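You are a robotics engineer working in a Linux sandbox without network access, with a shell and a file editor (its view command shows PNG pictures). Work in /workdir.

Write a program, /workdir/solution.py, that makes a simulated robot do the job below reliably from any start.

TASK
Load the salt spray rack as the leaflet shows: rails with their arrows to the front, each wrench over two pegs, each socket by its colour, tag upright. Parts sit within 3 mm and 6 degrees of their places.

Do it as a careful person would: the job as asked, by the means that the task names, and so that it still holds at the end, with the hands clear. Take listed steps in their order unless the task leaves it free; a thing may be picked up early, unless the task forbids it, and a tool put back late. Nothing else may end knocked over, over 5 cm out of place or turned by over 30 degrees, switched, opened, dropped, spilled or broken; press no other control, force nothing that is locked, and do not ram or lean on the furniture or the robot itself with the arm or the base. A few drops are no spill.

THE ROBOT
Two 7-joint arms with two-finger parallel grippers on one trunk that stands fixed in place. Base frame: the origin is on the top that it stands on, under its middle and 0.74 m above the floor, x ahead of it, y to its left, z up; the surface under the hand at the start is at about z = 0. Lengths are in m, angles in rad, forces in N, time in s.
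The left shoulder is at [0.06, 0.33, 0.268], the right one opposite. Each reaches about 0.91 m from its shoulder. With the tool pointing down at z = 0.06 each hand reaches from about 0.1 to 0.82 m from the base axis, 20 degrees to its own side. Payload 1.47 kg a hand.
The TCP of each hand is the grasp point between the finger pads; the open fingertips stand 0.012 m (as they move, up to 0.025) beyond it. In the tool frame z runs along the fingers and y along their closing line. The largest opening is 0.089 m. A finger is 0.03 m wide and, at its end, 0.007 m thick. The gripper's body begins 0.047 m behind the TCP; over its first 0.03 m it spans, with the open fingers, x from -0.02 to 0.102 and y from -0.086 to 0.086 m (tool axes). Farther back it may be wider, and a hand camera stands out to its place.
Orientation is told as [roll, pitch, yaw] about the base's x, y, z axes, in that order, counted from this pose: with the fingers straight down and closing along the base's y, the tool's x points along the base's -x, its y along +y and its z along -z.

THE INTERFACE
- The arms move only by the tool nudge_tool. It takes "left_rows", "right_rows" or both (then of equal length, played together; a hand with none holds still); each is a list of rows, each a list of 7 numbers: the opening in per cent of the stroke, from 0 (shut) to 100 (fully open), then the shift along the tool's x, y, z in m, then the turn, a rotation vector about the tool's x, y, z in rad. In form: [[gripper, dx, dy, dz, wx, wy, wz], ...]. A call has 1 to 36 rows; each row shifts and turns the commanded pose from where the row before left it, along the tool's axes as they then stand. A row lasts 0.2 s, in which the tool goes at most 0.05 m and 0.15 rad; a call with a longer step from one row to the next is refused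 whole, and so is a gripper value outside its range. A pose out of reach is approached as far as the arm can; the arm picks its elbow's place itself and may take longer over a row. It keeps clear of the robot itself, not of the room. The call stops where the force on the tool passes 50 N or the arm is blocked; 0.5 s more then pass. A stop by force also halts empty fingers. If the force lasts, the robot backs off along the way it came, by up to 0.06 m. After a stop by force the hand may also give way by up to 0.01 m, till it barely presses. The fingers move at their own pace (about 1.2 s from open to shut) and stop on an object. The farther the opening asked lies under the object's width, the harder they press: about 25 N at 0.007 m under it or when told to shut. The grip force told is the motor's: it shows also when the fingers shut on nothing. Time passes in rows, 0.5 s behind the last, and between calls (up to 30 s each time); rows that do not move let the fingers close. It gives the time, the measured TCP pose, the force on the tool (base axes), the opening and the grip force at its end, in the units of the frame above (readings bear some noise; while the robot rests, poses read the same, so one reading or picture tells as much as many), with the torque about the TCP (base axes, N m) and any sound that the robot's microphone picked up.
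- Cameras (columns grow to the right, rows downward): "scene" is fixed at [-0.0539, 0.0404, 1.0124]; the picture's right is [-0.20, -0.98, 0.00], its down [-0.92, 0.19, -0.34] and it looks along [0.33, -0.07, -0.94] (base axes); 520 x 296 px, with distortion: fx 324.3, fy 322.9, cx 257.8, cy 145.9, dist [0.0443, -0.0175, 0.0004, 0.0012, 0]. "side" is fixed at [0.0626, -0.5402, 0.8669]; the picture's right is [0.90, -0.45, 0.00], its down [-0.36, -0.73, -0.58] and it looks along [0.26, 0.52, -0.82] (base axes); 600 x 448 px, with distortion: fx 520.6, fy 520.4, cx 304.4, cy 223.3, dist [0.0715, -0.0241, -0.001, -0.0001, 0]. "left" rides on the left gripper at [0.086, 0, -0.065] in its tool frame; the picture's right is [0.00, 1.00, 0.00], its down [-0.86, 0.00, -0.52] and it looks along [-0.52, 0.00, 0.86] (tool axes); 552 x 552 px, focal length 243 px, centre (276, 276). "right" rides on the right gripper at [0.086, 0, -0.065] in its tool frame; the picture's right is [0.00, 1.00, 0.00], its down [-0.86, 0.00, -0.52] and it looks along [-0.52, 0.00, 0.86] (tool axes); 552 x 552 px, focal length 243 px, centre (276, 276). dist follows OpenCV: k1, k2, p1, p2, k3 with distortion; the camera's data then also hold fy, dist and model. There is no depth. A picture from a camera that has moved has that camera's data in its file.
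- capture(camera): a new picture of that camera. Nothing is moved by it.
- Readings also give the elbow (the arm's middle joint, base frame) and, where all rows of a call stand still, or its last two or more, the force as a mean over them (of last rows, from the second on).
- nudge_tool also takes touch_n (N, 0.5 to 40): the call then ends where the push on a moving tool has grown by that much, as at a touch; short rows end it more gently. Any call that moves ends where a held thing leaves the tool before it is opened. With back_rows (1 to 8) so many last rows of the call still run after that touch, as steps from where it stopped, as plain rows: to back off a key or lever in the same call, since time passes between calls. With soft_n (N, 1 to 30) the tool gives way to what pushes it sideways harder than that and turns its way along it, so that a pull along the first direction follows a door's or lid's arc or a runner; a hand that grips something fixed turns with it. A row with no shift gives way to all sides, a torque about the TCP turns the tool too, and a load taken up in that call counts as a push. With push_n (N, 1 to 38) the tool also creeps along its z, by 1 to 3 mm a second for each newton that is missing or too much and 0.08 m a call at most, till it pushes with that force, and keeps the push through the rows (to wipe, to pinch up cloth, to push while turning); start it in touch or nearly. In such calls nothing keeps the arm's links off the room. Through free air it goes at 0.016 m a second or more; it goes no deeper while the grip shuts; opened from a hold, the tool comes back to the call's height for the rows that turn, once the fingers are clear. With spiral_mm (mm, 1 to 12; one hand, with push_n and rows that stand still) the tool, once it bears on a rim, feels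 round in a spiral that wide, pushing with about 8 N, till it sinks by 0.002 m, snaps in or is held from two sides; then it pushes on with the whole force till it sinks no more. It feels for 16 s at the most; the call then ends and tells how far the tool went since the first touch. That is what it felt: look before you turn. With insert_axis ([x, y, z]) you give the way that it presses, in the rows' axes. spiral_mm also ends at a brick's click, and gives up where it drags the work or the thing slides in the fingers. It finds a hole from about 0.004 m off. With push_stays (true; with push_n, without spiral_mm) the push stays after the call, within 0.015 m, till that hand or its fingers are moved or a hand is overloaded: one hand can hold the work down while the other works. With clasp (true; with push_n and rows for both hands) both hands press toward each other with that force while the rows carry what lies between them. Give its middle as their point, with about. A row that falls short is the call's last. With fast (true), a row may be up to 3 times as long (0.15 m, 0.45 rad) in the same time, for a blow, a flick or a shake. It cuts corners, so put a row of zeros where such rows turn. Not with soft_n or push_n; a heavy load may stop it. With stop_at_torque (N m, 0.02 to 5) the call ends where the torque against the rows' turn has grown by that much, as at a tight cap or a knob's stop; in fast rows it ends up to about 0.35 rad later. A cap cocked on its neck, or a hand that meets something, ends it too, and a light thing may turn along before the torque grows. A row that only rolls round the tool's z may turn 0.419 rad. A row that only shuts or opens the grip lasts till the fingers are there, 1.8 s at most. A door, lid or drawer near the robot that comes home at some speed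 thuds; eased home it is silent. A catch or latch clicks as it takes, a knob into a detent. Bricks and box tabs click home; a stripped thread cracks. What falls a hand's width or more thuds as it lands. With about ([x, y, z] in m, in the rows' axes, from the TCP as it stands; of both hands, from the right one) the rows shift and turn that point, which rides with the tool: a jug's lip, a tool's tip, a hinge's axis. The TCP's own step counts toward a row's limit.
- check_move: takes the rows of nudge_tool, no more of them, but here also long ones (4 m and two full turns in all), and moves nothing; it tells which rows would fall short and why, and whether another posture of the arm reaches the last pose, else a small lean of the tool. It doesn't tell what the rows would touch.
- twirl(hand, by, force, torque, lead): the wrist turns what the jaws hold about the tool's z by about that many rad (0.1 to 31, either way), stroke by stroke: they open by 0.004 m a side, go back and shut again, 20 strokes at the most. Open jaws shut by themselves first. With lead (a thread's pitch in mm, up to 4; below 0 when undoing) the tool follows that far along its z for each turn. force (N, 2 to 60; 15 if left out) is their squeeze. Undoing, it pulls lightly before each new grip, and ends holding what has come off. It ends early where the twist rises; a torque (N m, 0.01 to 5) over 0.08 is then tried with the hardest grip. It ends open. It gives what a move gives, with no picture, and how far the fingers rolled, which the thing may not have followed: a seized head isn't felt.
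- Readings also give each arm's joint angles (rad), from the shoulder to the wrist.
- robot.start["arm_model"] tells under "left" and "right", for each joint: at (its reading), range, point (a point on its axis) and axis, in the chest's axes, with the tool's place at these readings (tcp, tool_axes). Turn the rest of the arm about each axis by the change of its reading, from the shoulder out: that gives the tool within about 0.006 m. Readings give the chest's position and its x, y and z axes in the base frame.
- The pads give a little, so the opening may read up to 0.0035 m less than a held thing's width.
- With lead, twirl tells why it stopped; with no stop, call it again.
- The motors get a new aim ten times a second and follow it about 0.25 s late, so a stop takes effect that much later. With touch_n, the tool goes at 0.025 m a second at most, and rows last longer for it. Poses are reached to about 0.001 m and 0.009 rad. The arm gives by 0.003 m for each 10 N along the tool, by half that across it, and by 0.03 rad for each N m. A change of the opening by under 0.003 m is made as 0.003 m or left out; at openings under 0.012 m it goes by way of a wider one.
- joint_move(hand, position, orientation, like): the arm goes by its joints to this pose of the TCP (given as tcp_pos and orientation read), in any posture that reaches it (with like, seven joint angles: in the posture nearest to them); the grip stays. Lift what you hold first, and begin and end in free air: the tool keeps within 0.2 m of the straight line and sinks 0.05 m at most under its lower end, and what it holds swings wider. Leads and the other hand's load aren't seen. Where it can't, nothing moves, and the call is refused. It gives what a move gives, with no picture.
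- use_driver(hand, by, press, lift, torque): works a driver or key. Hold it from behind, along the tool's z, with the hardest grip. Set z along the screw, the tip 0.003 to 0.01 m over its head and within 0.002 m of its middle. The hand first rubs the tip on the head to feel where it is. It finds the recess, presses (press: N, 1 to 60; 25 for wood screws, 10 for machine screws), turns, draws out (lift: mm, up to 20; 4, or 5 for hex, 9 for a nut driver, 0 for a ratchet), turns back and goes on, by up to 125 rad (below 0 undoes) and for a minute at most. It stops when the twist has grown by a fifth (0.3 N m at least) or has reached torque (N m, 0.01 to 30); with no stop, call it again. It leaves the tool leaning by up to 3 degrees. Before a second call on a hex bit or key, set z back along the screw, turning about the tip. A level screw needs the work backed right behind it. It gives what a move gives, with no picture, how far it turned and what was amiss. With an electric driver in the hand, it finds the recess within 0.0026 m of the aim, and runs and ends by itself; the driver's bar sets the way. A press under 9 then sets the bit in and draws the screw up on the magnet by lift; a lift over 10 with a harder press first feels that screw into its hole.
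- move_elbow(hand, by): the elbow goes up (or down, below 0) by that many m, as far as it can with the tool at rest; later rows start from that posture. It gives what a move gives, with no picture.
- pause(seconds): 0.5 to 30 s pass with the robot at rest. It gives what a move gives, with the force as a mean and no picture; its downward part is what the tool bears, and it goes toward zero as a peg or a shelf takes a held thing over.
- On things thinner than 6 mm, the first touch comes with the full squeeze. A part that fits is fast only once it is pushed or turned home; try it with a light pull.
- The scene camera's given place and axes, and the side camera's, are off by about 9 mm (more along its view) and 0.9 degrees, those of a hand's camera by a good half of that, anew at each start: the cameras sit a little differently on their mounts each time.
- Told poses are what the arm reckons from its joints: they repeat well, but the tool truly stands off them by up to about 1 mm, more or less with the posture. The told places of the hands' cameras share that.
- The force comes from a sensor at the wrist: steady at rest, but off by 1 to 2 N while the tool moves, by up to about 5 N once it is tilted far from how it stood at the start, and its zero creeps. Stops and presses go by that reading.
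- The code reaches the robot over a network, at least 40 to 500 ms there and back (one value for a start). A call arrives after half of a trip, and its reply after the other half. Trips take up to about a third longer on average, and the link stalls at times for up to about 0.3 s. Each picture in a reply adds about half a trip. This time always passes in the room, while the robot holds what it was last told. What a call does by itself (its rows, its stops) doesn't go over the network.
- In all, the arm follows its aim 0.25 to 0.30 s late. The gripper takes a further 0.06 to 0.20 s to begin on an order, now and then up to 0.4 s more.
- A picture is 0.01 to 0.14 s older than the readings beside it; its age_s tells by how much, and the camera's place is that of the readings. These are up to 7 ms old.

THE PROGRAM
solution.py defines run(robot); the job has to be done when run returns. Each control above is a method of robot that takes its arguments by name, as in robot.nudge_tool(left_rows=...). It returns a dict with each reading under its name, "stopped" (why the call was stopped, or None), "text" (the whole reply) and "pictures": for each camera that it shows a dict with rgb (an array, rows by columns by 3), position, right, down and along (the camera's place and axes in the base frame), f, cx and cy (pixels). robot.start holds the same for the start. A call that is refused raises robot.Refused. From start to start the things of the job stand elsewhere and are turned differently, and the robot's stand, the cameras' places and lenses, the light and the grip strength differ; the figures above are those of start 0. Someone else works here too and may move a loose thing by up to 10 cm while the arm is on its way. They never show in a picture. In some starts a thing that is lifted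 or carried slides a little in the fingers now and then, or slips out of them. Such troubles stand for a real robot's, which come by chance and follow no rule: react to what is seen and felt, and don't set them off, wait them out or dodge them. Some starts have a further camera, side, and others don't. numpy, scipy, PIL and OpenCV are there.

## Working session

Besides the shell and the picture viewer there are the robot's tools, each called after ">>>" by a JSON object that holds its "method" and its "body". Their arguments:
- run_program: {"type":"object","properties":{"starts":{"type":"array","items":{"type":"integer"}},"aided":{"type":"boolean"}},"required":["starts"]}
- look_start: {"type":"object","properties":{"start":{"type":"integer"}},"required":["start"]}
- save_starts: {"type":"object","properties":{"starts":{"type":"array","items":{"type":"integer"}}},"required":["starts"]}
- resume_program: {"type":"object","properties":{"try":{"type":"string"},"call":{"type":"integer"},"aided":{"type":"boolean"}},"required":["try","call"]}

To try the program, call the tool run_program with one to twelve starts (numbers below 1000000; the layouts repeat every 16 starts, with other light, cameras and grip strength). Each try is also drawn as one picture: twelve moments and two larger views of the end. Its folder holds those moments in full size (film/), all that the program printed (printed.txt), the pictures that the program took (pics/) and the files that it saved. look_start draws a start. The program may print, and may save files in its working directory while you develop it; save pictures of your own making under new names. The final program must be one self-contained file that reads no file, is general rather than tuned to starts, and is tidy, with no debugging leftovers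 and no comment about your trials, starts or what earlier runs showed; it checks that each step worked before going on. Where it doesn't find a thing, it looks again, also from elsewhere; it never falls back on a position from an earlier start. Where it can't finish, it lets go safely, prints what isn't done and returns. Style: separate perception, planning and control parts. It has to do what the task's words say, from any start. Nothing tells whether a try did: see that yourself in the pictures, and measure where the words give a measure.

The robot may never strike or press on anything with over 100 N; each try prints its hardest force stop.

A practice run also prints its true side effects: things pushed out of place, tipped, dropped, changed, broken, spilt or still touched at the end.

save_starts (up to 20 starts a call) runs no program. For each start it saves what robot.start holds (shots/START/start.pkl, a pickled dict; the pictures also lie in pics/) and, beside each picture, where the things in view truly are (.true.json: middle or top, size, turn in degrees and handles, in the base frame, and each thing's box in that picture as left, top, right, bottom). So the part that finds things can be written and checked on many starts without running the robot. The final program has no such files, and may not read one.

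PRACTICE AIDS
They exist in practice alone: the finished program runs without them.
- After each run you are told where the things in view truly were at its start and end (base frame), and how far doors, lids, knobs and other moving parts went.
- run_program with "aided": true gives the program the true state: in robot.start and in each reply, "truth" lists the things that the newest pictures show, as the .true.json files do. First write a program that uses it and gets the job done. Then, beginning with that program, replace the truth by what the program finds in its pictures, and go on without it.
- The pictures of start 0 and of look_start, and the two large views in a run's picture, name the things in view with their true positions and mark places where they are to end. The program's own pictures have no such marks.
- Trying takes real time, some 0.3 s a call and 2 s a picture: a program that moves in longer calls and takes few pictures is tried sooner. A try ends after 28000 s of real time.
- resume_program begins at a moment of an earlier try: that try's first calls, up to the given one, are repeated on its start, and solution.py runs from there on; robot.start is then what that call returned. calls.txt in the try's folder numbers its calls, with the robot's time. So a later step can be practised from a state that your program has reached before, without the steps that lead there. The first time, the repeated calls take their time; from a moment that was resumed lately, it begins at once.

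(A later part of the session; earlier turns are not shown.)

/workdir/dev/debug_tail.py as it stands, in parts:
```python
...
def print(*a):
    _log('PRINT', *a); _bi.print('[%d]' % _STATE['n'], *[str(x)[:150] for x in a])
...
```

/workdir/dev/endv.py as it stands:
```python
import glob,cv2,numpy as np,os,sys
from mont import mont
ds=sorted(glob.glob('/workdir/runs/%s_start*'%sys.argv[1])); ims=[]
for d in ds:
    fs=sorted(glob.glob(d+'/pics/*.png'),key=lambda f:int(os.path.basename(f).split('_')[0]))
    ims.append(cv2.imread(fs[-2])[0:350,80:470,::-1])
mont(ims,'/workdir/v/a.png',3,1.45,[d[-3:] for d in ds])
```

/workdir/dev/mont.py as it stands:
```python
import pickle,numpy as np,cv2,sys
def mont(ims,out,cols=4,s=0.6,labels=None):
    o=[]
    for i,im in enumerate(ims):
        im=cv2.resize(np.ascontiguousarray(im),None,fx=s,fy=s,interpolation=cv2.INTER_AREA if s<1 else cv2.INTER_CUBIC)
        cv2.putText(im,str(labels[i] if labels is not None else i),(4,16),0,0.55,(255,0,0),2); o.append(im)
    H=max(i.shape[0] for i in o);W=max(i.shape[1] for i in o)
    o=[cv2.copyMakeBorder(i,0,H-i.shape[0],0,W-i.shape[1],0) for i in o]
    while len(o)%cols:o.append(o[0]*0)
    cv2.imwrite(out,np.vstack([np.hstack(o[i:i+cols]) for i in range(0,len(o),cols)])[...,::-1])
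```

>>> {"method": "run_program", "body": {"starts": [156,157,158,159,160,161]}}

```text
start 156: the program ran to its end; ended at 719 s after 308 calls; force stops 0; side effects: none; picture: runs/039_start156/film.png
truly, at the start (base frame, m): rack base middle [0.328, 0.0, 0.017], turned -89.0 degrees; peg rail middle [0.416, 0.201, 0.018], turned -91.0 degrees; peg rail middle [0.4, 0.24, 0.018], turned -90.0 degrees; silver ring wrench middle [0.298, -0.285, 0.017], turned -6.0 degrees; silver test socket middle [0.176, 0.199, 0.019], turned 168.0 degrees; black ring wrench middle [0.306, -0.205, 0.017], turned -6.0 degrees; black test socket middle [0.288, 0.188, 0.019], turned -16.0 degrees; gold ring wrench middle [0.294, -0.324, 0.017], turned -6.0 degrees; gold test socket middle [0.237, 0.208, 0.019], turned -101.0 degrees; blue ring wrench middle [0.302, -0.245, 0.017], turned -6.0 degrees; blue test socket middle [0.287, 0.242, 0.019], turned -89.0 degrees; collector tube middle [0.162, 0.267, 0.038], turned -178.0 degrees; fog funnel middle [0.565, 0.291, 0.023], turned -4.0 degrees; batch tag middle [0.4, 0.334, 0.029], turned -92.0 degrees; tag holder middle [0.4, 0.334, 0.009], turned -92.0 degrees; funnel holder middle [0.31, 0.315, 0.012], turned -90.0 degrees
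truly, at the end (base frame, m): rack base middle [0.329, 0.0, 0.017], turned -89.0 degrees; peg rail middle [0.291, 0.074, 0.032], turned -105.0 degrees; peg rail middle [0.294, -0.076, 0.032], turned -73.0 degrees; silver ring wrench middle [0.241, -0.001, 0.041], turned -89.0 degrees; silver test socket middle [0.412, 0.112, 0.033], turned 144.0 degrees; black ring wrench middle [0.275, -0.002, 0.04], turned -89.0 degrees; black test socket middle [0.413, 0.065, 0.033], turned -36.0 degrees; gold ring wrench middle [0.31, -0.001, 0.04], turned -89.0 degrees; gold test socket middle [0.414, 0.017, 0.033], turned -79.0 degrees; blue ring wrench middle [0.346, -0.001, 0.04], turned -89.0 degrees; blue test socket middle [0.414, -0.031, 0.033], turned -79.0 degrees; collector tube middle [0.408, -0.098, 0.052], turned -145.0 degrees; fog funnel middle [0.409, -0.098, 0.096], turned -18.0 degrees; batch tag middle [0.346, 0.113, 0.037], turned -89.0 degrees; stem thermometer middle [0.287, -0.45, 0.069], turned -90.0 degrees; air pipe middle [0.345, -0.45, 0.077], turned -90.0 degrees
The rack is loaded.

start 157: the program ran to its end; ended at 1006 s after 418 calls; force stops 0; side effects: none; picture: runs/039_start157/film.png
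truly, at the start (base frame, m): rack base middle [0.363, -0.152, 0.017], turned 91.0 degrees; peg rail middle [0.401, 0.021, 0.018], turned -91.0 degrees; peg rail middle [0.417, 0.094, 0.018], turned -79.0 degrees; silver ring wrench middle [0.253, -0.433, 0.017], turned 8.0 degrees; silver test socket middle [0.198, 0.094, 0.019], turned -72.0 degrees; black ring wrench middle [0.241, -0.354, 0.017], turned 8.0 degrees; black test socket middle [0.281, 0.042, 0.019], turned -52.0 degrees; gold ring wrench middle [0.258, -0.473, 0.017], turned 8.0 degrees; gold test socket middle [0.198, -0.064, 0.019], turned -62.0 degrees; blue ring wrench middle [0.247, -0.394, 0.017], turned 8.0 degrees; blue test socket middle [0.215, 0.035, 0.019], turned -84.0 degrees; collector tube middle [0.035, 0.195, 0.038], turned -128.0 degrees; fog funnel middle [0.27, 0.237, 0.023], turned -139.0 degrees; batch tag middle [0.426, 0.208, 0.029], turned -71.0 degrees; leaflet middle [0.607, -0.135, 0.133], turned -88.0 degrees; stem thermometer middle [0.287, -0.6, 0.069], turned -90.0 degrees
truly, at the end (base frame, m): rack base middle [0.363, -0.152, 0.017], turned 91.0 degrees; peg rail middle [0.399, -0.226, 0.032], turned 74.0 degrees; peg rail middle [0.397, -0.076, 0.032], turned 107.0 degrees; silver ring wrench middle [0.45, -0.15, 0.041], turned 91.0 degrees; silver test socket middle [0.279, -0.266, 0.033], turned -156.0 degrees; black ring wrench middle [0.416, -0.151, 0.04], turned 91.0 degrees; black test socket middle [0.279, -0.217, 0.033], turned -23.0 degrees; gold ring wrench middle [0.38, -0.152, 0.04], turned 91.0 degrees; gold test socket middle [0.278, -0.169, 0.033], turned -96.0 degrees; blue ring wrench middle [0.345, -0.151, 0.04], turned 92.0 degrees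; blue test socket middle [0.277, -0.121, 0.033], turned -97.0 degrees; collector tube middle [0.283, -0.055, 0.052], turned -128.0 degrees; fog funnel middle [0.283, -0.055, 0.096], turned -152.0 degrees; batch tag middle [0.345, -0.264, 0.037], turned -89.0 degrees; stem thermometer middle [0.287, -0.6, 0.069], turned -90.0 degrees; air pipe middle [0.345, -0.6, 0.077], turned -90.0 degrees
Trying again: the part has slipped out of the right hand.
Trying again: the part has slipped out of the right hand.
Trying again: the funnel is no longer where it was.
The rack is loaded.

start 158: the program ran to its end; ended at 737 s after 309 calls; force stops 0; side effects: none; picture: runs/039_start158/film.png
truly, at the start (base frame, m): rack base middle [0.301, -0.006, 0.017], turned -92.0 degrees; peg rail middle [0.438, 0.199, 0.018], turned -90.0 degrees; peg rail middle [0.4, 0.24, 0.018], turned -90.0 degrees; silver ring wrench middle [0.283, -0.288, 0.017], turned -6.0 degrees; silver test socket middle [0.12, 0.158, 0.019], turned -163.0 degrees; black ring wrench middle [0.292, -0.209, 0.017], turned -6.0 degrees; black test socket middle [0.274, 0.171, 0.019], turned -134.0 degrees; gold ring wrench middle [0.279, -0.328, 0.017], turned -6.0 degrees; gold test socket middle [0.224, 0.18, 0.019], turned -102.0 degrees; blue ring wrench middle [0.288, -0.249, 0.017], turned -6.0 degrees; blue test socket middle [0.229, 0.249, 0.019], turned -60.0 degrees; collector tube middle [0.581, 0.258, 0.038], turned 48.0 degrees; fog funnel middle [0.281, 0.433, 0.023], turned 88.0 degrees; batch tag middle [0.39, 0.325, 0.029], turned -92.0 degrees; tag holder middle [0.39, 0.325, 0.009], turned -92.0 degrees; funnel holder middle [0.31, 0.315, 0.012], turned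 -90.0 degrees
truly, at the end (base frame, m): rack base middle [0.301, -0.006, 0.017], turned -92.0 degrees; peg rail middle [0.263, -0.08, 0.032], turned -76.0 degrees; peg rail middle [0.268, 0.07, 0.032], turned -108.0 degrees; silver ring wrench middle [0.214, -0.003, 0.041], turned -92.0 degrees; silver test socket middle [0.39, 0.103, 0.033], turned -152.0 degrees; black ring wrench middle [0.249, -0.006, 0.04], turned -92.0 degrees; black test socket middle [0.389, 0.054, 0.033], turned -152.0 degrees; gold ring wrench middle [0.283, -0.006, 0.04], turned -92.0 degrees; gold test socket middle [0.386, 0.006, 0.033], turned -87.0 degrees; blue ring wrench middle [0.317, -0.007, 0.04], turned -92.0 degrees; blue test socket middle [0.385, -0.041, 0.033], turned -87.0 degrees; collector tube middle [0.376, -0.107, 0.052], turned 46.0 degrees; fog funnel middle [0.377, -0.106, 0.096], turned 87.0 degrees; batch tag middle [0.325, 0.105, 0.037], turned -92.0 degrees; stem thermometer middle [0.287, -0.45, 0.069], turned -90.0 degrees; air pipe middle [0.345, -0.45, 0.077], turned -90.0 degrees
The rack is loaded.

start 159: the program ran to its end; ended at 665 s after 309 calls; force stops 0; side effects: none; picture: runs/039_start159/film.png
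truly, at the start (base frame, m): rack base middle [0.36, 0.037, 0.017], turned 90.0 degrees; peg rail middle [0.401, 0.212, 0.018], turned -91.0 degrees; peg rail middle [0.402, 0.296, 0.018], turned -76.0 degrees; silver ring wrench middle [0.33, -0.228, 0.017], turned 6.0 degrees; silver test socket middle [0.224, 0.277, 0.019], turned -79.0 degrees; black ring wrench middle [0.321, -0.149, 0.017], turned 6.0 degrees; black test socket middle [0.284, 0.217, 0.019], turned -71.0 degrees; gold ring wrench middle [0.334, -0.268, 0.017], turned 6.0 degrees; gold test socket middle [0.226, 0.22, 0.019], turned -141.0 degrees; blue ring wrench middle [0.325, -0.188, 0.017], turned 6.0 degrees; blue test socket middle [0.291, 0.271, 0.019], turned -97.0 degrees; collector tube middle [0.441, 0.46, 0.038], turned 67.0 degrees; fog funnel middle [0.089, 0.095, 0.023], turned 162.0 degrees; batch tag middle [0.41, 0.382, 0.029], turned -101.0 degrees; wrench rest middle [0.327, -0.208, 0.007], turned -84.0 degrees; immersion heater middle [0.403, -0.4, 0.08], turned -90.0 degrees
truly, at the end (base frame, m): rack base middle [0.36, 0.037, 0.017], turned 90.0 degrees; peg rail middle [0.395, -0.038, 0.032], turned 74.0 degrees; peg rail middle [0.395, 0.112, 0.032], turned 106.0 degrees; silver ring wrench middle [0.447, 0.037, 0.041], turned 90.0 degrees; silver test socket middle [0.276, -0.075, 0.033], turned -95.0 degrees; black ring wrench middle [0.413, 0.036, 0.04], turned 90.0 degrees; black test socket middle [0.275, -0.027, 0.033], turned -86.0 degrees; gold ring wrench middle [0.378, 0.036, 0.04], turned 90.0 degrees; gold test socket middle [0.275, 0.021, 0.033], turned -147.0 degrees; blue ring wrench middle [0.343, 0.036, 0.04], turned 90.0 degrees; blue test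 socket middle [0.274, 0.069, 0.033], turned -81.0 degrees; collector tube middle [0.282, 0.135, 0.052], turned 111.0 degrees; fog funnel middle [0.282, 0.134, 0.096], turned 163.0 degrees; batch tag middle [0.34, -0.076, 0.037], turned -90.0 degrees; stem thermometer middle [0.287, -0.4, 0.069], turned -90.0 degrees; air pipe middle [0.345, -0.4, 0.077], turned -90.0 degrees
The rack is loaded.

start 160: the program ran to its end; ended at 764 s after 323 calls; force stops 0; side effects: none; picture: runs/039_start160/film.png
truly, at the start (base frame, m): rack base middle [0.229, -0.024, 0.017], turned -179.0 degrees; peg rail middle [0.336, 0.132, 0.018], turned -92.0 degrees; peg rail middle [0.341, 0.196, 0.018], turned -104.0 degrees; silver ring wrench middle [0.339, -0.339, 0.017], turned -2.0 degrees; silver test socket middle [0.055, 0.114, 0.019], turned -63.0 degrees; black ring wrench middle [0.342, -0.259, 0.017], turned -2.0 degrees; black test socket middle [0.227, 0.13, 0.019], turned -79.0 degrees; gold ring wrench middle [0.337, -0.379, 0.017], turned -2.0 degrees; gold test socket middle [0.148, 0.152, 0.019], turned -110.0 degrees; blue ring wrench middle [0.341, -0.299, 0.017], turned -2.0 degrees; blue test socket middle [0.197, 0.223, 0.019], turned -86.0 degrees; collector tube middle [-0.008, 0.149, 0.038], turned 13.0 degrees; fog funnel middle [0.176, 0.334, 0.023], turned -152.0 degrees; batch tag middle [0.4, 0.287, 0.029], turned -77.0 degrees; immersion heater middle [0.353, -0.5, 0.08], turned -90.0 degrees; wrench rest middle [0.34, -0.319, 0.007], turned -92.0 degrees
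truly, at the end (base frame, m): rack base middle [0.229, -0.023, 0.017], turned -180.0 degrees; peg rail middle [0.154, 0.012, 0.032], turned -164.0 degrees; peg rail middle [0.304, 0.013, 0.032], turned 164.0 degrees; silver ring wrench middle [0.229, 0.065, 0.041], turned -180.0 degrees; silver test socket middle [0.342, -0.108, 0.033], turned -61.0 degrees; black ring wrench middle [0.229, 0.029, 0.04], turned -180.0 degrees; black test socket middle [0.295, -0.108, 0.033], turned -52.0 degrees; gold ring wrench middle [0.229, -0.005, 0.04], turned -180.0 degrees; gold test socket middle [0.246, -0.108, 0.033], turned -122.0 degrees; blue ring wrench middle [0.229, -0.04, 0.04], turned -180.0 degrees; blue test socket middle [0.199, -0.109, 0.033], turned -66.0 degrees; collector tube middle [0.132, -0.103, 0.052], turned 53.0 degrees; fog funnel middle [0.132, -0.103, 0.096], turned -152.0 degrees; batch tag middle [0.342, -0.043, 0.037], turned 0.0 degrees; stem thermometer middle [0.237, -0.5, 0.069], turned -90.0 degrees; immersion heater middle [0.353, -0.5, 0.08], turned -90.0 degrees
The rack is loaded.

start 161: the program ran to its end; ended at 825 s after 364 calls; force stops 0; side effects: none; picture: runs/039_start161/film.png
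truly, at the start (base frame, m): rack base middle [0.297, -0.105, 0.017], turned 10.0 degrees; peg rail middle [0.453, 0.068, 0.018], turned -95.0 degrees; peg rail middle [0.454, 0.151, 0.018], turned -97.0 degrees; silver ring wrench middle [0.271, -0.384, 0.017], turned 21.0 degrees; silver test socket middle [0.175, 0.1, 0.019], turned -81.0 degrees; black ring wrench middle [0.242, -0.309, 0.017], turned 21.0 degrees; black test socket middle [0.334, 0.088, 0.019], turned -98.0 degrees; gold ring wrench middle [0.286, -0.421, 0.017], turned 21.0 degrees; gold test socket middle [0.245, 0.078, 0.019], turned 45.0 degrees; blue ring wrench middle [0.257, -0.347, 0.017], turned 21.0 degrees; blue test socket middle [0.248, 0.134, 0.019], turned -65.0 degrees; collector tube middle [0.393, 0.311, 0.038], turned 99.0 degrees; fog funnel middle [0.215, 0.278, 0.023], turned -31.0 degrees; batch tag middle [0.463, 0.23, 0.029], turned -87.0 degrees; stem thermometer middle [0.337, -0.55, 0.069], turned -90.0 degrees; immersion heater middle [0.453, -0.55, 0.08], turned -90.0 degrees
truly, at the end (base frame, m): rack base middle [0.297, -0.105, 0.017], turned 10.0 degrees; peg rail middle [0.23, -0.154, 0.032], turned -6.0 degrees; peg rail middle [0.377, -0.127, 0.032], turned 26.0 degrees; silver ring wrench middle [0.313, -0.191, 0.041], turned 10.0 degrees; silver test socket middle [0.172, -0.041, 0.033], turned -46.0 degrees; black ring wrench middle [0.307, -0.157, 0.04], turned 10.0 degrees; black test socket middle [0.219, -0.032, 0.033], turned -102.0 degrees; gold ring wrench middle [0.3, -0.123, 0.04], turned 10.0 degrees; gold test socket middle [0.266, -0.025, 0.033], turned 3.0 degrees; blue ring wrench middle [0.295, -0.089, 0.04], turned 10.0 degrees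; blue test socket middle [0.313, -0.016, 0.033], turned -50.0 degrees; collector tube middle [0.38, -0.011, 0.052], turned 94.0 degrees; fog funnel middle [0.38, -0.012, 0.096], turned -36.0 degrees; batch tag middle [0.183, -0.105, 0.037], turned -170.0 degrees; stem thermometer middle [0.337, -0.55, 0.069], turned -90.0 degrees; air pipe middle [0.395, -0.55, 0.077], turned -90.0 degrees
Trying again: the part has slipped out of the right hand.
Trying again: the part has slipped out of the right hand.
The rack is loaded.
```

```bash
cd /workdir/dev; cat > ends039.txt <<'E'
156; .329 0 -89; .291 .074 .032 -105; .294 -.076 .032 -73; .241 -.001 .041 -89; .412 .112 .033 0; .275 -.002 .04 -89; .413 .065 .033 0; .31 -.001 .04 -89; .414 .017 .033 0; .346 -.001 .04 -89; .414 -.031 .033 0; .408 -.098 .052 0; .409 -.098 .096 0; .346 .113 .037 -89
157; .363 -.152 91; .399 -.226 .032 74; .397 -.076 .032 107; .45 -.15 .041 91; .279 -.266 .033 0; .416 -.151 .04 91; .279 -.217 .033 0; .38 -.152 .04 91; .278 -.169 .033 0; .345 -.151 .04 92; .277 -.121 .033 0; .283 -.055 .052 0; .283 -.055 .096 0; .345 -.264 .037 -89
158; .301 -.006 -92; .263 -.08 .032 -76; .268 .07 .032 -108; .214 -.003 .041 -92; .39 .103 .033 0; .249 -.006 .04 -92; .389 .054 .033 0; .283 -.006 .04 -92; .386 .006 .033 0; .317 -.007 .04 -92; .385 -.041 .033 0; .376 -.107 .052 0; .377 -.106 .096 0; .325 .105 .037 -92
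159; .36 .037 90; .395 -.038 .032 74; .395 .112 .032 106; .447 .037 .041 90; .276 -.075 .033 0; .413 .036 .04 90; .275 -.027 .033 0; .378 .036 .04 90; .275 .021 .033 0; .343 .036 .04 90; .274 .069 .033 0; .282 .135 .052 0; .282 .134 .096 0; .34 -.076 .037 -90
160; .229 -.023 -180; .154 .012 .032 -164; .304 .013 .032 164; .229 .065 .041 -180; .342 -.108 .033 0; .229 .029 .04 -180; .295 -.108 .033 0; .229 -.005 .04 -180; .246 -.108 .033 0; .229 -.04 .04 -180; .199 -.109 .033 0; .132 -.103 .052 0; .132 -.103 .096 0; .342 -.043 .037 0
161; .297 -.105 10; .23 -.154 .032 -6; .377 -.127 .032 26; .313 -.191 .041 10; .172 -.041 .033 0; .307 -.157 .04 10; .219 -.032 .033 0; .3 -.123 .04 10; .266 -.025 .033 0; .295 -.089 .04 10; .313 -.016 .033 0; .38 -.011 .052 0; .38 -.012 .096 0; .183 -.105 .037 -170
E
python3 final_meas.py ends039.txt; python3 endv.py 039
```

```text
156 worst offset 1.5 mm (tube), turn 0.1 deg (rail), height 0.7 mm (silver wrench)
157 worst offset 1.6 mm (tag), turn 1.1 deg (rail), height 0.7 mm (silver wrench)
158 worst offset 2.1 mm (black wrench), turn 0.1 deg (rail), height 0.7 mm (silver wrench)
159 worst offset 1.2 mm (funnel), turn 0.1 deg (rail), height 0.7 mm (silver wrench)
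160 worst offset 2.2 mm (blue socket), turn 0.1 deg (rail), height 0.7 mm (silver wrench)
161 worst offset 1.3 mm (rail), turn 0.1 deg (rail), height 0.7 mm (silver wrench)
```

View /workdir/v/a.png

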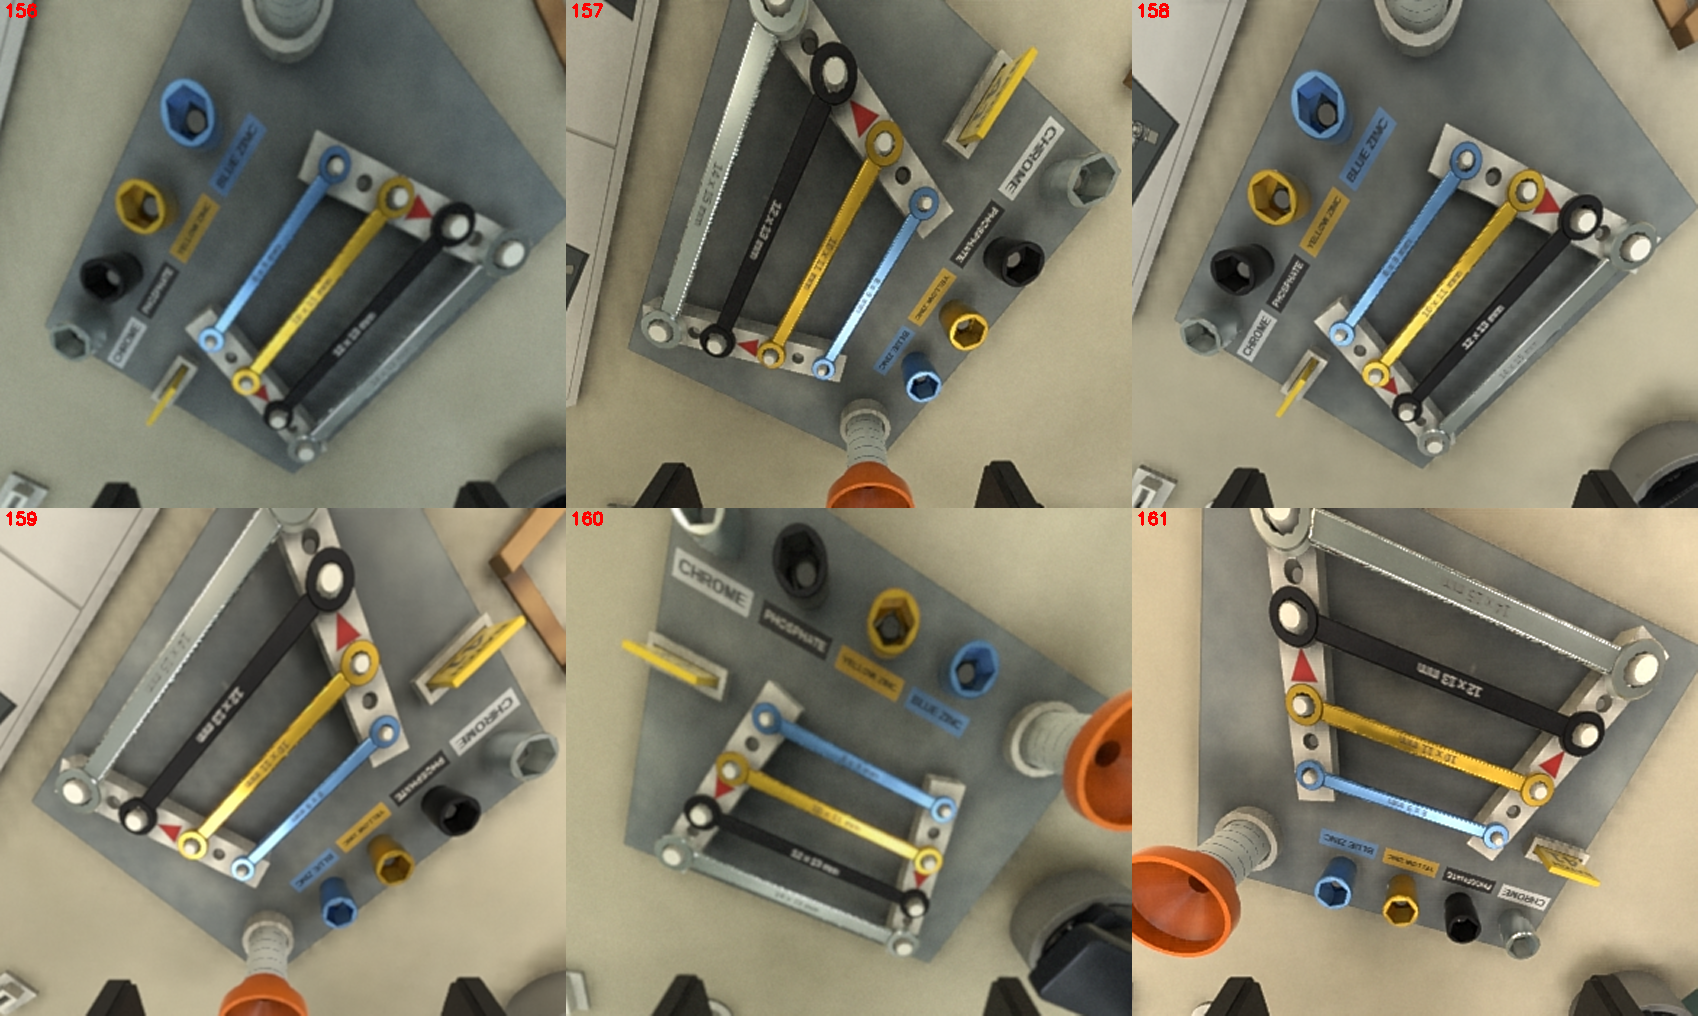

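>>> {"method": "run_program", "body": {"starts": [162,163,164,165,166,167]}}

```text
start 162: the program ran to its end; ended at 701 s after 308 calls; force stops 0; side effects: none; picture: runs/040_start162/film.png
truly, at the start (base frame, m): rack base middle [0.315, 0.02, 0.017], turned -2.0 degrees; peg rail middle [0.469, 0.186, 0.018], turned -87.0 degrees; peg rail middle [0.452, 0.253, 0.018], turned -93.0 degrees; silver ring wrench middle [0.471, -0.28, 0.017], turned 18.0 degrees; silver test socket middle [0.296, 0.296, 0.019], turned -89.0 degrees; black ring wrench middle [0.446, -0.204, 0.017], turned 18.0 degrees; black test socket middle [0.34, 0.185, 0.019], turned -107.0 degrees; gold ring wrench middle [0.483, -0.318, 0.017], turned 18.0 degrees; gold test socket middle [0.279, 0.191, 0.019], turned -119.0 degrees; blue ring wrench middle [0.459, -0.242, 0.017], turned 18.0 degrees; blue test socket middle [0.344, 0.242, 0.019], turned -104.0 degrees; collector tube middle [0.523, 0.433, 0.038], turned -21.0 degrees; fog funnel middle [0.207, 0.279, 0.023], turned -21.0 degrees; batch tag middle [0.433, 0.341, 0.029], turned -79.0 degrees; wrench rest middle [0.465, -0.261, 0.007], turned -72.0 degrees; tag holder middle [0.433, 0.341, 0.009], turned -79.0 degrees
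truly, at the end (base frame, m): rack base middle [0.315, 0.02, 0.017], turned -2.0 degrees; peg rail middle [0.239, -0.012, 0.032], turned -19.0 degrees; peg rail middle [0.389, -0.018, 0.032], turned 14.0 degrees; silver ring wrench middle [0.311, -0.068, 0.041], turned -2.0 degrees; silver test socket middle [0.207, 0.109, 0.033], turned -62.0 degrees; black ring wrench middle [0.312, -0.032, 0.04], turned -2.0 degrees; black test socket middle [0.255, 0.107, 0.033], turned -118.0 degrees; gold ring wrench middle [0.315, 0.003, 0.04], turned -2.0 degrees; gold test socket middle [0.302, 0.106, 0.033], turned -112.0 degrees; blue ring wrench middle [0.316, 0.038, 0.04], turned -2.0 degrees; blue test socket middle [0.351, 0.104, 0.033], turned -67.0 degrees; collector tube middle [0.416, 0.094, 0.052], turned -53.0 degrees; fog funnel middle [0.417, 0.094, 0.096], turned -23.0 degrees; batch tag middle [0.204, 0.044, 0.037], turned -2.0 degrees; stem thermometer middle [0.337, -0.45, 0.069], turned -90.0 degrees; air pipe middle [0.395, -0.45, 0.077], turned -90.0 degrees
The rack is loaded.

start 163: the program ran to its end; ended at 706 s after 338 calls; force stops 0; side effects: none; picture: runs/040_start163/film.png
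truly, at the start (base frame, m): rack base middle [0.301, -0.053, 0.017], turned -91.0 degrees; peg rail middle [0.336, 0.12, 0.018], turned -95.0 degrees; peg rail middle [0.406, 0.211, 0.018], turned -89.0 degrees; silver ring wrench middle [0.266, -0.33, 0.017], turned 12.0 degrees; silver test socket middle [0.158, 0.189, 0.019], turned -107.0 degrees; black ring wrench middle [0.249, -0.252, 0.017], turned 12.0 degrees; black test socket middle [0.149, 0.057, 0.019], turned -82.0 degrees; gold ring wrench middle [0.275, -0.369, 0.017], turned 12.0 degrees; gold test socket middle [0.221, 0.189, 0.019], turned -107.0 degrees; blue ring wrench middle [0.257, -0.291, 0.017], turned 12.0 degrees; blue test socket middle [0.223, 0.128, 0.019], turned -112.0 degrees; collector tube middle [0.09, 0.157, 0.038], turned -93.0 degrees; fog funnel middle [0.489, 0.374, 0.023], turned 177.0 degrees; batch tag middle [0.451, 0.271, 0.029], turned -108.0 degrees; leaflet middle [0.615, 0.073, 0.133], turned -90.0 degrees; wrench rest middle [0.262, -0.31, 0.007], turned -78.0 degrees
truly, at the end (base frame, m): rack base middle [0.301, -0.053, 0.017], turned -91.0 degrees; peg rail middle [0.265, -0.127, 0.032], turned -76.0 degrees; peg rail middle [0.267, 0.023, 0.032], turned -108.0 degrees; silver ring wrench middle [0.212, -0.05, 0.041], turned -91.0 degrees; silver test socket middle [0.388, 0.057, 0.033], turned -84.0 degrees; black ring wrench middle [0.248, -0.052, 0.04], turned -91.0 degrees; black test socket middle [0.387, 0.009, 0.033], turned -91.0 degrees; gold ring wrench middle [0.283, -0.053, 0.04], turned -91.0 degrees; gold test socket middle [0.386, -0.038, 0.033], turned -159.0 degrees; blue ring wrench middle [0.318, -0.054, 0.04], turned -91.0 degrees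; blue test socket middle [0.386, -0.086, 0.033], turned -87.0 degrees; collector tube middle [0.377, -0.153, 0.052], turned -78.0 degrees; fog funnel middle [0.378, -0.153, 0.096], turned 176.0 degrees; batch tag middle [0.323, 0.059, 0.037], turned -91.0 degrees; stem thermometer middle [0.287, -0.5, 0.069], turned -90.0 degrees; air pipe middle [0.345, -0.5, 0.077], turned -90.0 degrees
The rack is loaded.

start 164: the program ran to its end; ended at 850 s after 387 calls; force stops 0; side effects: none; picture: runs/040_start164/film.png
truly, at the start (base frame, m): rack base middle [0.319, -0.079, 0.017], turned -174.0 degrees; peg rail middle [0.559, 0.055, 0.018], turned -62.0 degrees; peg rail middle [0.449, 0.147, 0.018], turned -102.0 degrees; silver ring wrench middle [0.258, -0.359, 0.017], turned 0.0 degrees; silver test socket middle [0.267, 0.177, 0.019], turned -102.0 degrees; black ring wrench middle [0.259, -0.279, 0.017], turned 0.0 degrees; black test socket middle [0.323, 0.087, 0.019], turned -93.0 degrees; gold ring wrench middle [0.258, -0.399, 0.017], turned 0.0 degrees; gold test socket middle [0.266, 0.098, 0.019], turned -127.0 degrees; blue ring wrench middle [0.259, -0.319, 0.017], turned 0.0 degrees; blue test socket middle [0.322, 0.136, 0.019], turned 3.0 degrees; collector tube middle [0.091, 0.143, 0.038], turned -17.0 degrees; fog funnel middle [0.17, 0.15, 0.023], turned -23.0 degrees; batch tag middle [0.49, 0.23, 0.029], turned -61.0 degrees; immersion heater middle [0.453, -0.55, 0.08], turned -90.0 degrees; air pipe middle [0.395, -0.55, 0.077], turned -90.0 degrees
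truly, at the end (base frame, m): rack base middle [0.319, -0.079, 0.017], turned -174.0 degrees; peg rail middle [0.241, -0.051, 0.032], turned -158.0 degrees; peg rail middle [0.391, -0.036, 0.032], turned 170.0 degrees; silver ring wrench middle [0.31, 0.009, 0.041], turned -174.0 degrees; silver test socket middle [0.438, -0.152, 0.033], turned -115.0 degrees; black ring wrench middle [0.314, -0.026, 0.04], turned -174.0 degrees; black test socket middle [0.391, -0.156, 0.033], turned -117.0 degrees; gold ring wrench middle [0.318, -0.061, 0.04], turned -175.0 degrees; gold test socket middle [0.343, -0.161, 0.033], turned -107.0 degrees; blue ring wrench middle [0.322, -0.096, 0.04], turned -175.0 degrees; blue test socket middle [0.296, -0.166, 0.033], turned 6.0 degrees; collector tube middle [0.229, -0.167, 0.052], turned 6.0 degrees; fog funnel middle [0.23, -0.167, 0.096], turned -17.0 degrees; batch tag middle [0.432, -0.088, 0.037], turned 6.0 degrees; stem thermometer middle [0.337, -0.55, 0.069], turned -90.0 degrees; air pipe middle [0.395, -0.55, 0.077], turned -90.0 degrees
Trying again: the part has slipped out of the left hand.
The rack is loaded.

start 165: the program ran to its end; ended at 599 s after 306 calls; force stops 0; side effects: none; picture: runs/040_start165/film.png
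truly, at the start (base frame, m): rack base middle [0.246, -0.094, 0.017], turned 1.0 degrees; peg rail middle [0.429, 0.075, 0.018], turned -100.0 degrees; peg rail middle [0.366, 0.142, 0.018], turned -79.0 degrees; silver ring wrench middle [0.345, -0.352, 0.017], turned 4.0 degrees; silver test socket middle [0.231, 0.082, 0.019], turned 5.0 degrees; black ring wrench middle [0.34, -0.272, 0.017], turned 4.0 degrees; black test socket middle [0.433, -0.036, 0.019], turned -108.0 degrees; gold ring wrench middle [0.347, -0.392, 0.017], turned 4.0 degrees; gold test socket middle [0.312, 0.084, 0.019], turned -35.0 degrees; blue ring wrench middle [0.342, -0.312, 0.017], turned 4.0 degrees; blue test socket middle [0.447, 0.018, 0.019], turned -120.0 degrees; collector tube middle [0.285, 0.263, 0.038], turned 34.0 degrees; fog funnel middle [0.115, 0.153, 0.023], turned -93.0 degrees; batch tag middle [0.546, 0.219, 0.029], turned -116.0 degrees; stem thermometer middle [0.337, -0.55, 0.069], turned -90.0 degrees; immersion heater middle [0.453, -0.55, 0.08], turned -90.0 degrees
truly, at the end (base frame, m): rack base middle [0.246, -0.094, 0.017], turned 1.0 degrees; peg rail middle [0.322, -0.128, 0.032], turned 17.0 degrees; peg rail middle [0.172, -0.132, 0.032], turned -15.0 degrees; silver ring wrench middle [0.248, -0.182, 0.041], turned 2.0 degrees; silver test socket middle [0.133, -0.012, 0.033], turned 1.0 degrees; black ring wrench middle [0.248, -0.147, 0.04], turned 1.0 degrees; black test socket middle [0.181, -0.011, 0.033], turned -112.0 degrees; gold ring wrench middle [0.247, -0.113, 0.04], turned 2.0 degrees; gold test socket middle [0.229, -0.009, 0.033], turned 7.0 degrees; blue ring wrench middle [0.247, -0.078, 0.04], turned 2.0 degrees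; blue test socket middle [0.276, -0.009, 0.033], turned -128.0 degrees; collector tube middle [0.343, -0.014, 0.052], turned 35.0 degrees; fog funnel middle [0.343, -0.014, 0.096], turned -91.0 degrees; batch tag middle [0.132, -0.076, 0.037], turned -179.0 degrees; stem thermometer middle [0.337, -0.55, 0.069], turned -90.0 degrees; air pipe middle [0.395, -0.55, 0.077], turned -90.0 degrees
The rack is loaded.

start 166: the program ran to its end; ended at 756 s after 308 calls; force stops 0; side effects: none; picture: runs/040_start166/film.png
truly, at the start (base frame, m): rack base middle [0.415, 0.002, 0.017], turned -97.0 degrees; peg rail middle [0.483, 0.187, 0.018], turned -88.0 degrees; peg rail middle [0.408, 0.245, 0.018], turned -76.0 degrees; silver ring wrench middle [0.378, -0.284, 0.017], turned -6.0 degrees; silver test socket middle [0.215, 0.203, 0.019], turned -169.0 degrees; black ring wrench middle [0.387, -0.204, 0.017], turned -6.0 degrees; black test socket middle [0.246, 0.089, 0.019], turned -74.0 degrees; gold ring wrench middle [0.374, -0.323, 0.017], turned -6.0 degrees; gold test socket middle [0.282, 0.2, 0.019], turned -88.0 degrees; blue ring wrench middle [0.383, -0.244, 0.017], turned -6.0 degrees; blue test socket middle [0.286, 0.256, 0.019], turned -76.0 degrees; collector tube middle [0.113, 0.016, 0.038], turned -98.0 degrees; fog funnel middle [0.435, 0.335, 0.023], turned 79.0 degrees; batch tag middle [0.52, 0.261, 0.029], turned -67.0 degrees; immersion heater middle [0.453, -0.45, 0.08], turned -90.0 degrees; wrench rest middle [0.38, -0.264, 0.007], turned -96.0 degrees
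truly, at the end (base frame, m): rack base middle [0.415, 0.002, 0.017], turned -97.0 degrees; peg rail middle [0.388, 0.081, 0.032], turned -113.0 degrees; peg rail middle [0.37, -0.068, 0.032], turned -81.0 degrees; silver ring wrench middle [0.328, 0.013, 0.041], turned -97.0 degrees; silver test socket middle [0.513, 0.104, 0.033], turned -155.0 degrees; black ring wrench middle [0.362, 0.009, 0.04], turned -97.0 degrees; black test socket middle [0.507, 0.055, 0.033], turned -92.0 degrees; gold ring wrench middle [0.397, 0.005, 0.04], turned -97.0 degrees; gold test socket middle [0.501, 0.007, 0.033], turned -90.0 degrees; blue ring wrench middle [0.432, 0.001, 0.04], turned -97.0 degrees; blue test socket middle [0.495, -0.041, 0.033], turned -91.0 degrees; collector tube middle [0.48, -0.105, 0.052], turned -120.0 degrees; fog funnel middle [0.48, -0.105, 0.096], turned 72.0 degrees; batch tag middle [0.449, 0.112, 0.037], turned -97.0 degrees; stem thermometer middle [0.337, -0.45, 0.069], turned -90.0 degrees; air pipe middle [0.395, -0.45, 0.077], turned -90.0 degrees
The rack is loaded.

start 167: the program ran to its end; ended at 668 s after 306 calls; force stops 0; side effects: none; picture: runs/040_start167/film.png
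truly, at the start (base frame, m): rack base middle [0.342, 0.012, 0.017], turned 175.0 degrees; peg rail middle [0.459, 0.191, 0.018], turned -86.0 degrees; peg rail middle [0.45, 0.24, 0.018], turned -90.0 degrees; silver ring wrench middle [0.295, -0.264, 0.017], turned -10.0 degrees; silver test socket middle [0.211, 0.197, 0.019], turned 123.0 degrees; black ring wrench middle [0.31, -0.186, 0.017], turned -10.0 degrees; black test socket middle [0.345, 0.196, 0.019], turned -98.0 degrees; gold ring wrench middle [0.288, -0.304, 0.017], turned -10.0 degrees; gold test socket middle [0.274, 0.213, 0.019], turned -60.0 degrees; blue ring wrench middle [0.303, -0.225, 0.017], turned -10.0 degrees; blue test socket middle [0.343, 0.252, 0.019], turned -87.0 degrees; collector tube middle [0.547, 0.415, 0.038], turned 129.0 degrees; fog funnel middle [0.55, 0.309, 0.023], turned -11.0 degrees; batch tag middle [0.464, 0.343, 0.029], turned -91.0 degrees; wrench rest middle [0.299, -0.245, 0.007], turned -100.0 degrees; funnel holder middle [0.36, 0.315, 0.012], turned -90.0 degrees
truly, at the end (base frame, m): rack base middle [0.342, 0.012, 0.017], turned 175.0 degrees; peg rail middle [0.421, 0.04, 0.032], turned 159.0 degrees; peg rail middle [0.271, 0.054, 0.032], turned -169.0 degrees; silver ring wrench middle [0.351, 0.099, 0.041], turned 175.0 degrees; silver test socket middle [0.447, -0.083, 0.033], turned 54.0 degrees; black ring wrench middle [0.348, 0.065, 0.04], turned 175.0 degrees; black test socket middle [0.399, -0.078, 0.033], turned -128.0 degrees; gold ring wrench middle [0.345, 0.03, 0.04], turned 174.0 degrees; gold test socket middle [0.352, -0.075, 0.033], turned -65.0 degrees; blue ring wrench middle [0.343, -0.005, 0.04], turned 174.0 degrees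; blue test socket middle [0.304, -0.07, 0.033], turned -66.0 degrees; collector tube middle [0.238, -0.058, 0.052], turned 78.0 degrees; fog funnel middle [0.239, -0.058, 0.096], turned -31.0 degrees; batch tag middle [0.452, -0.019, 0.037], turned -5.0 degrees; stem thermometer middle [0.337, -0.45, 0.069], turned -90.0 degrees; air pipe middle [0.395, -0.45, 0.077], turned -90.0 degrees
The rack is loaded.
```

```bash
cd /workdir/dev; cat > ends040.txt <<'E'
162; .315 .02 -2; .239 -.012 .032 -19; .389 -.018 .032 14; .311 -.068 .041 -2; .207 .109 .033 0; .312 -.032 .04 -2; .255 .107 .033 0; .315 .003 .04 -2; .302 .106 .033 0; .316 .038 .04 -2; .351 .104 .033 0; .416 .094 .052 0; .417 .094 .096 0; .204 .044 .037 -2
163; .301 -.053 -91; .265 -.127 .032 -76; .267 .023 .032 -108; .212 -.05 .041 -91; .388 .057 .033 0; .248 -.052 .04 -91; .387 .009 .033 0; .283 -.053 .04 -91; .386 -.038 .033 0; .318 -.054 .04 -91; .386 -.086 .033 0; .377 -.153 .052 0; .378 -.153 .096 0; .323 .059 .037 -91
164; .319 -.079 -174; .241 -.051 .032 -158; .391 -.036 .032 170; .31 .009 .041 -174; .438 -.152 .033 0; .314 -.026 .04 -174; .391 -.156 .033 0; .318 -.061 .04 -175; .343 -.161 .033 0; .322 -.096 .04 -175; .296 -.166 .033 0; .229 -.167 .052 0; .23 -.167 .096 0; .432 -.088 .037 6
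165; .246 -.094 1; .322 -.128 .032 17; .172 -.132 .032 -15; .248 -.182 .041 2; .133 -.012 .033 0; .248 -.147 .04 1; .181 -.011 .033 0; .247 -.113 .04 2; .229 -.009 .033 0; .247 -.078 .04 2; .276 -.009 .033 0; .343 -.014 .052 0; .343 -.014 .096 0; .132 -.076 .037 -179
166; .415 .002 -97; .388 .081 .032 -113; .37 -.068 .032 -81; .328 .013 .041 -97; .513 .104 .033 0; .362 .009 .04 -97; .507 .055 .033 0; .397 .005 .04 -97; .501 .007 .033 0; .432 .001 .04 -97; .495 -.041 .033 0; .48 -.105 .052 0; .48 -.105 .096 0; .449 .112 .037 -97
167; .342 .012 175; .421 .04 .032 159; .271 .054 .032 -169; .351 .099 .041 175; .447 -.083 .033 0; .348 .065 .04 175; .399 -.078 .033 0; .345 .03 .04 174; .352 -.075 .033 0; .343 -.005 .04 174; .304 -.07 .033 0; .238 -.058 .052 0; .239 -.058 .096 0; .452 -.019 .037 -5
E
python3 final_meas.py ends040.txt; python3 endv.py 040
```

```text
162 worst offset 1.5 mm (black wrench), turn 1.1 deg (rail), height 0.7 mm (silver wrench)
163 worst offset 1.7 mm (silver wrench), turn 1.1 deg (rail), height 0.7 mm (silver wrench)
164 worst offset 2.0 mm (tag), turn 1.0 deg (gold wrench), height 0.7 mm (silver wrench)
165 worst offset 1.7 mm (blue wrench), turn 1.0 deg (silver wrench), height 0.7 mm (silver wrench)
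166 worst offset 1.2 mm (silver socket), turn 0.1 deg (rail), height 0.7 mm (silver wrench)
167 worst offset 2.5 mm (blue wrench), turn 1.0 deg (gold wrench), height 0.7 mm (silver wrench)
```

View /workdir/v/a.png

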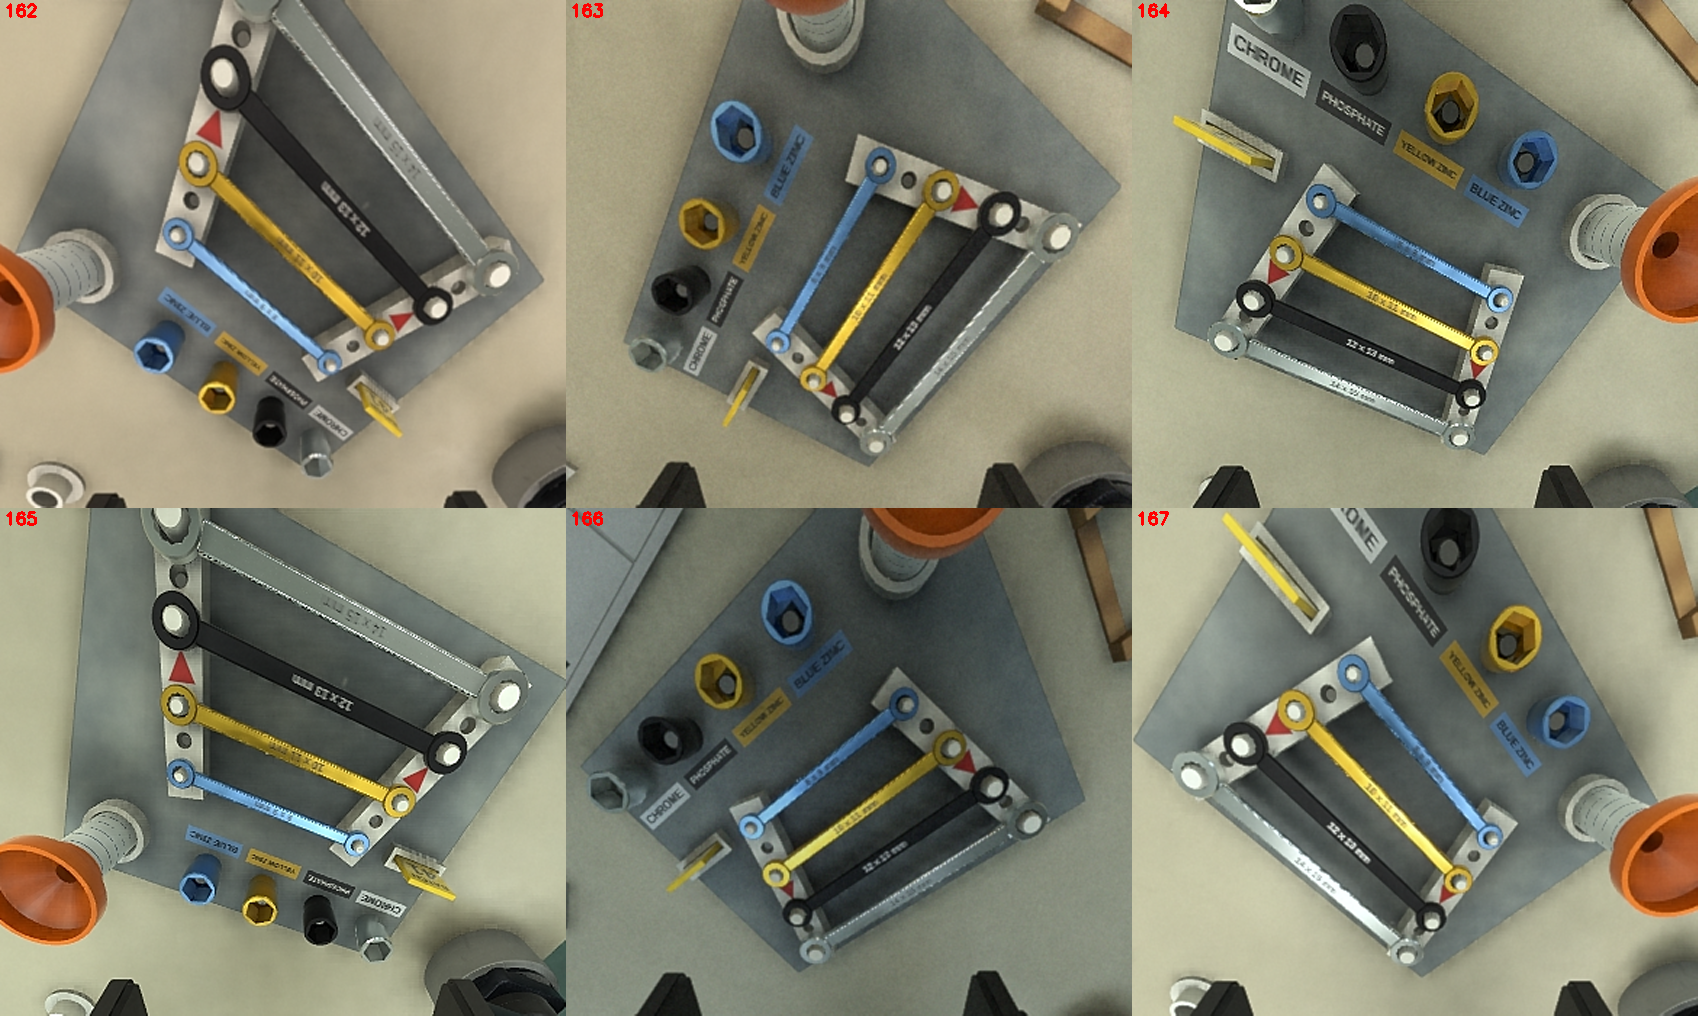

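```bash
cd /workdir/dev; ls ../runs/039_start157/film; python3 - <<'E'
import cv2,glob,os
from mont import mont
ims=[];lab=[]
for d in ('039_start157','039_start161','040_start164'):
    fs=sorted(f for f in glob.glob('/workdir/runs/%s/film/*.png'%d))
    print(d,[os.path.basename(f) for f in fs])
    for f in (fs[1],fs[11]): ims.append(cv2.resize(cv2.imread(f),(520,296))[...,::-1]); lab.append(d[-3:]+' '+os.path.basename(f))
mont(ims,'/workdir/v/a.png',2,1.5,lab)
E
```

```text
00_0s.png
01_29s.png
02_59s.png
03_134s.png
04_169s.png
05_213s.png
06_304s.png
07_384s.png
08_479s.png
09_667s.png
10_829s.png
11_1006s.png
039_start157 ['00_0s.png', '01_29s.png', '02_59s.png', '03_134s.png', '04_169s.png', '05_213s.png', '06_304s.png', '07_384s.png', '08_479s.png', '09_667s.png', '10_829s.png', '11_1006s.png']
039_start161 ['00_0s.png', '01_28s.png', '02_56s.png', '03_112s.png', '04_164s.png', '05_210s.png', '06_267s.png', '07_336s.png', '08_429s.png', '09_545s.png', '10_681s.png', '11_825s.png']
040_start164 ['00_0s.png', '01_29s.png', '02_56s.png', '03_113s.png', '04_146s.png', '05_183s.png', '06_248s.png', '07_342s.png', '08_458s.png', '09_575s.png', '10_719s.png', '11_850s.png']
```

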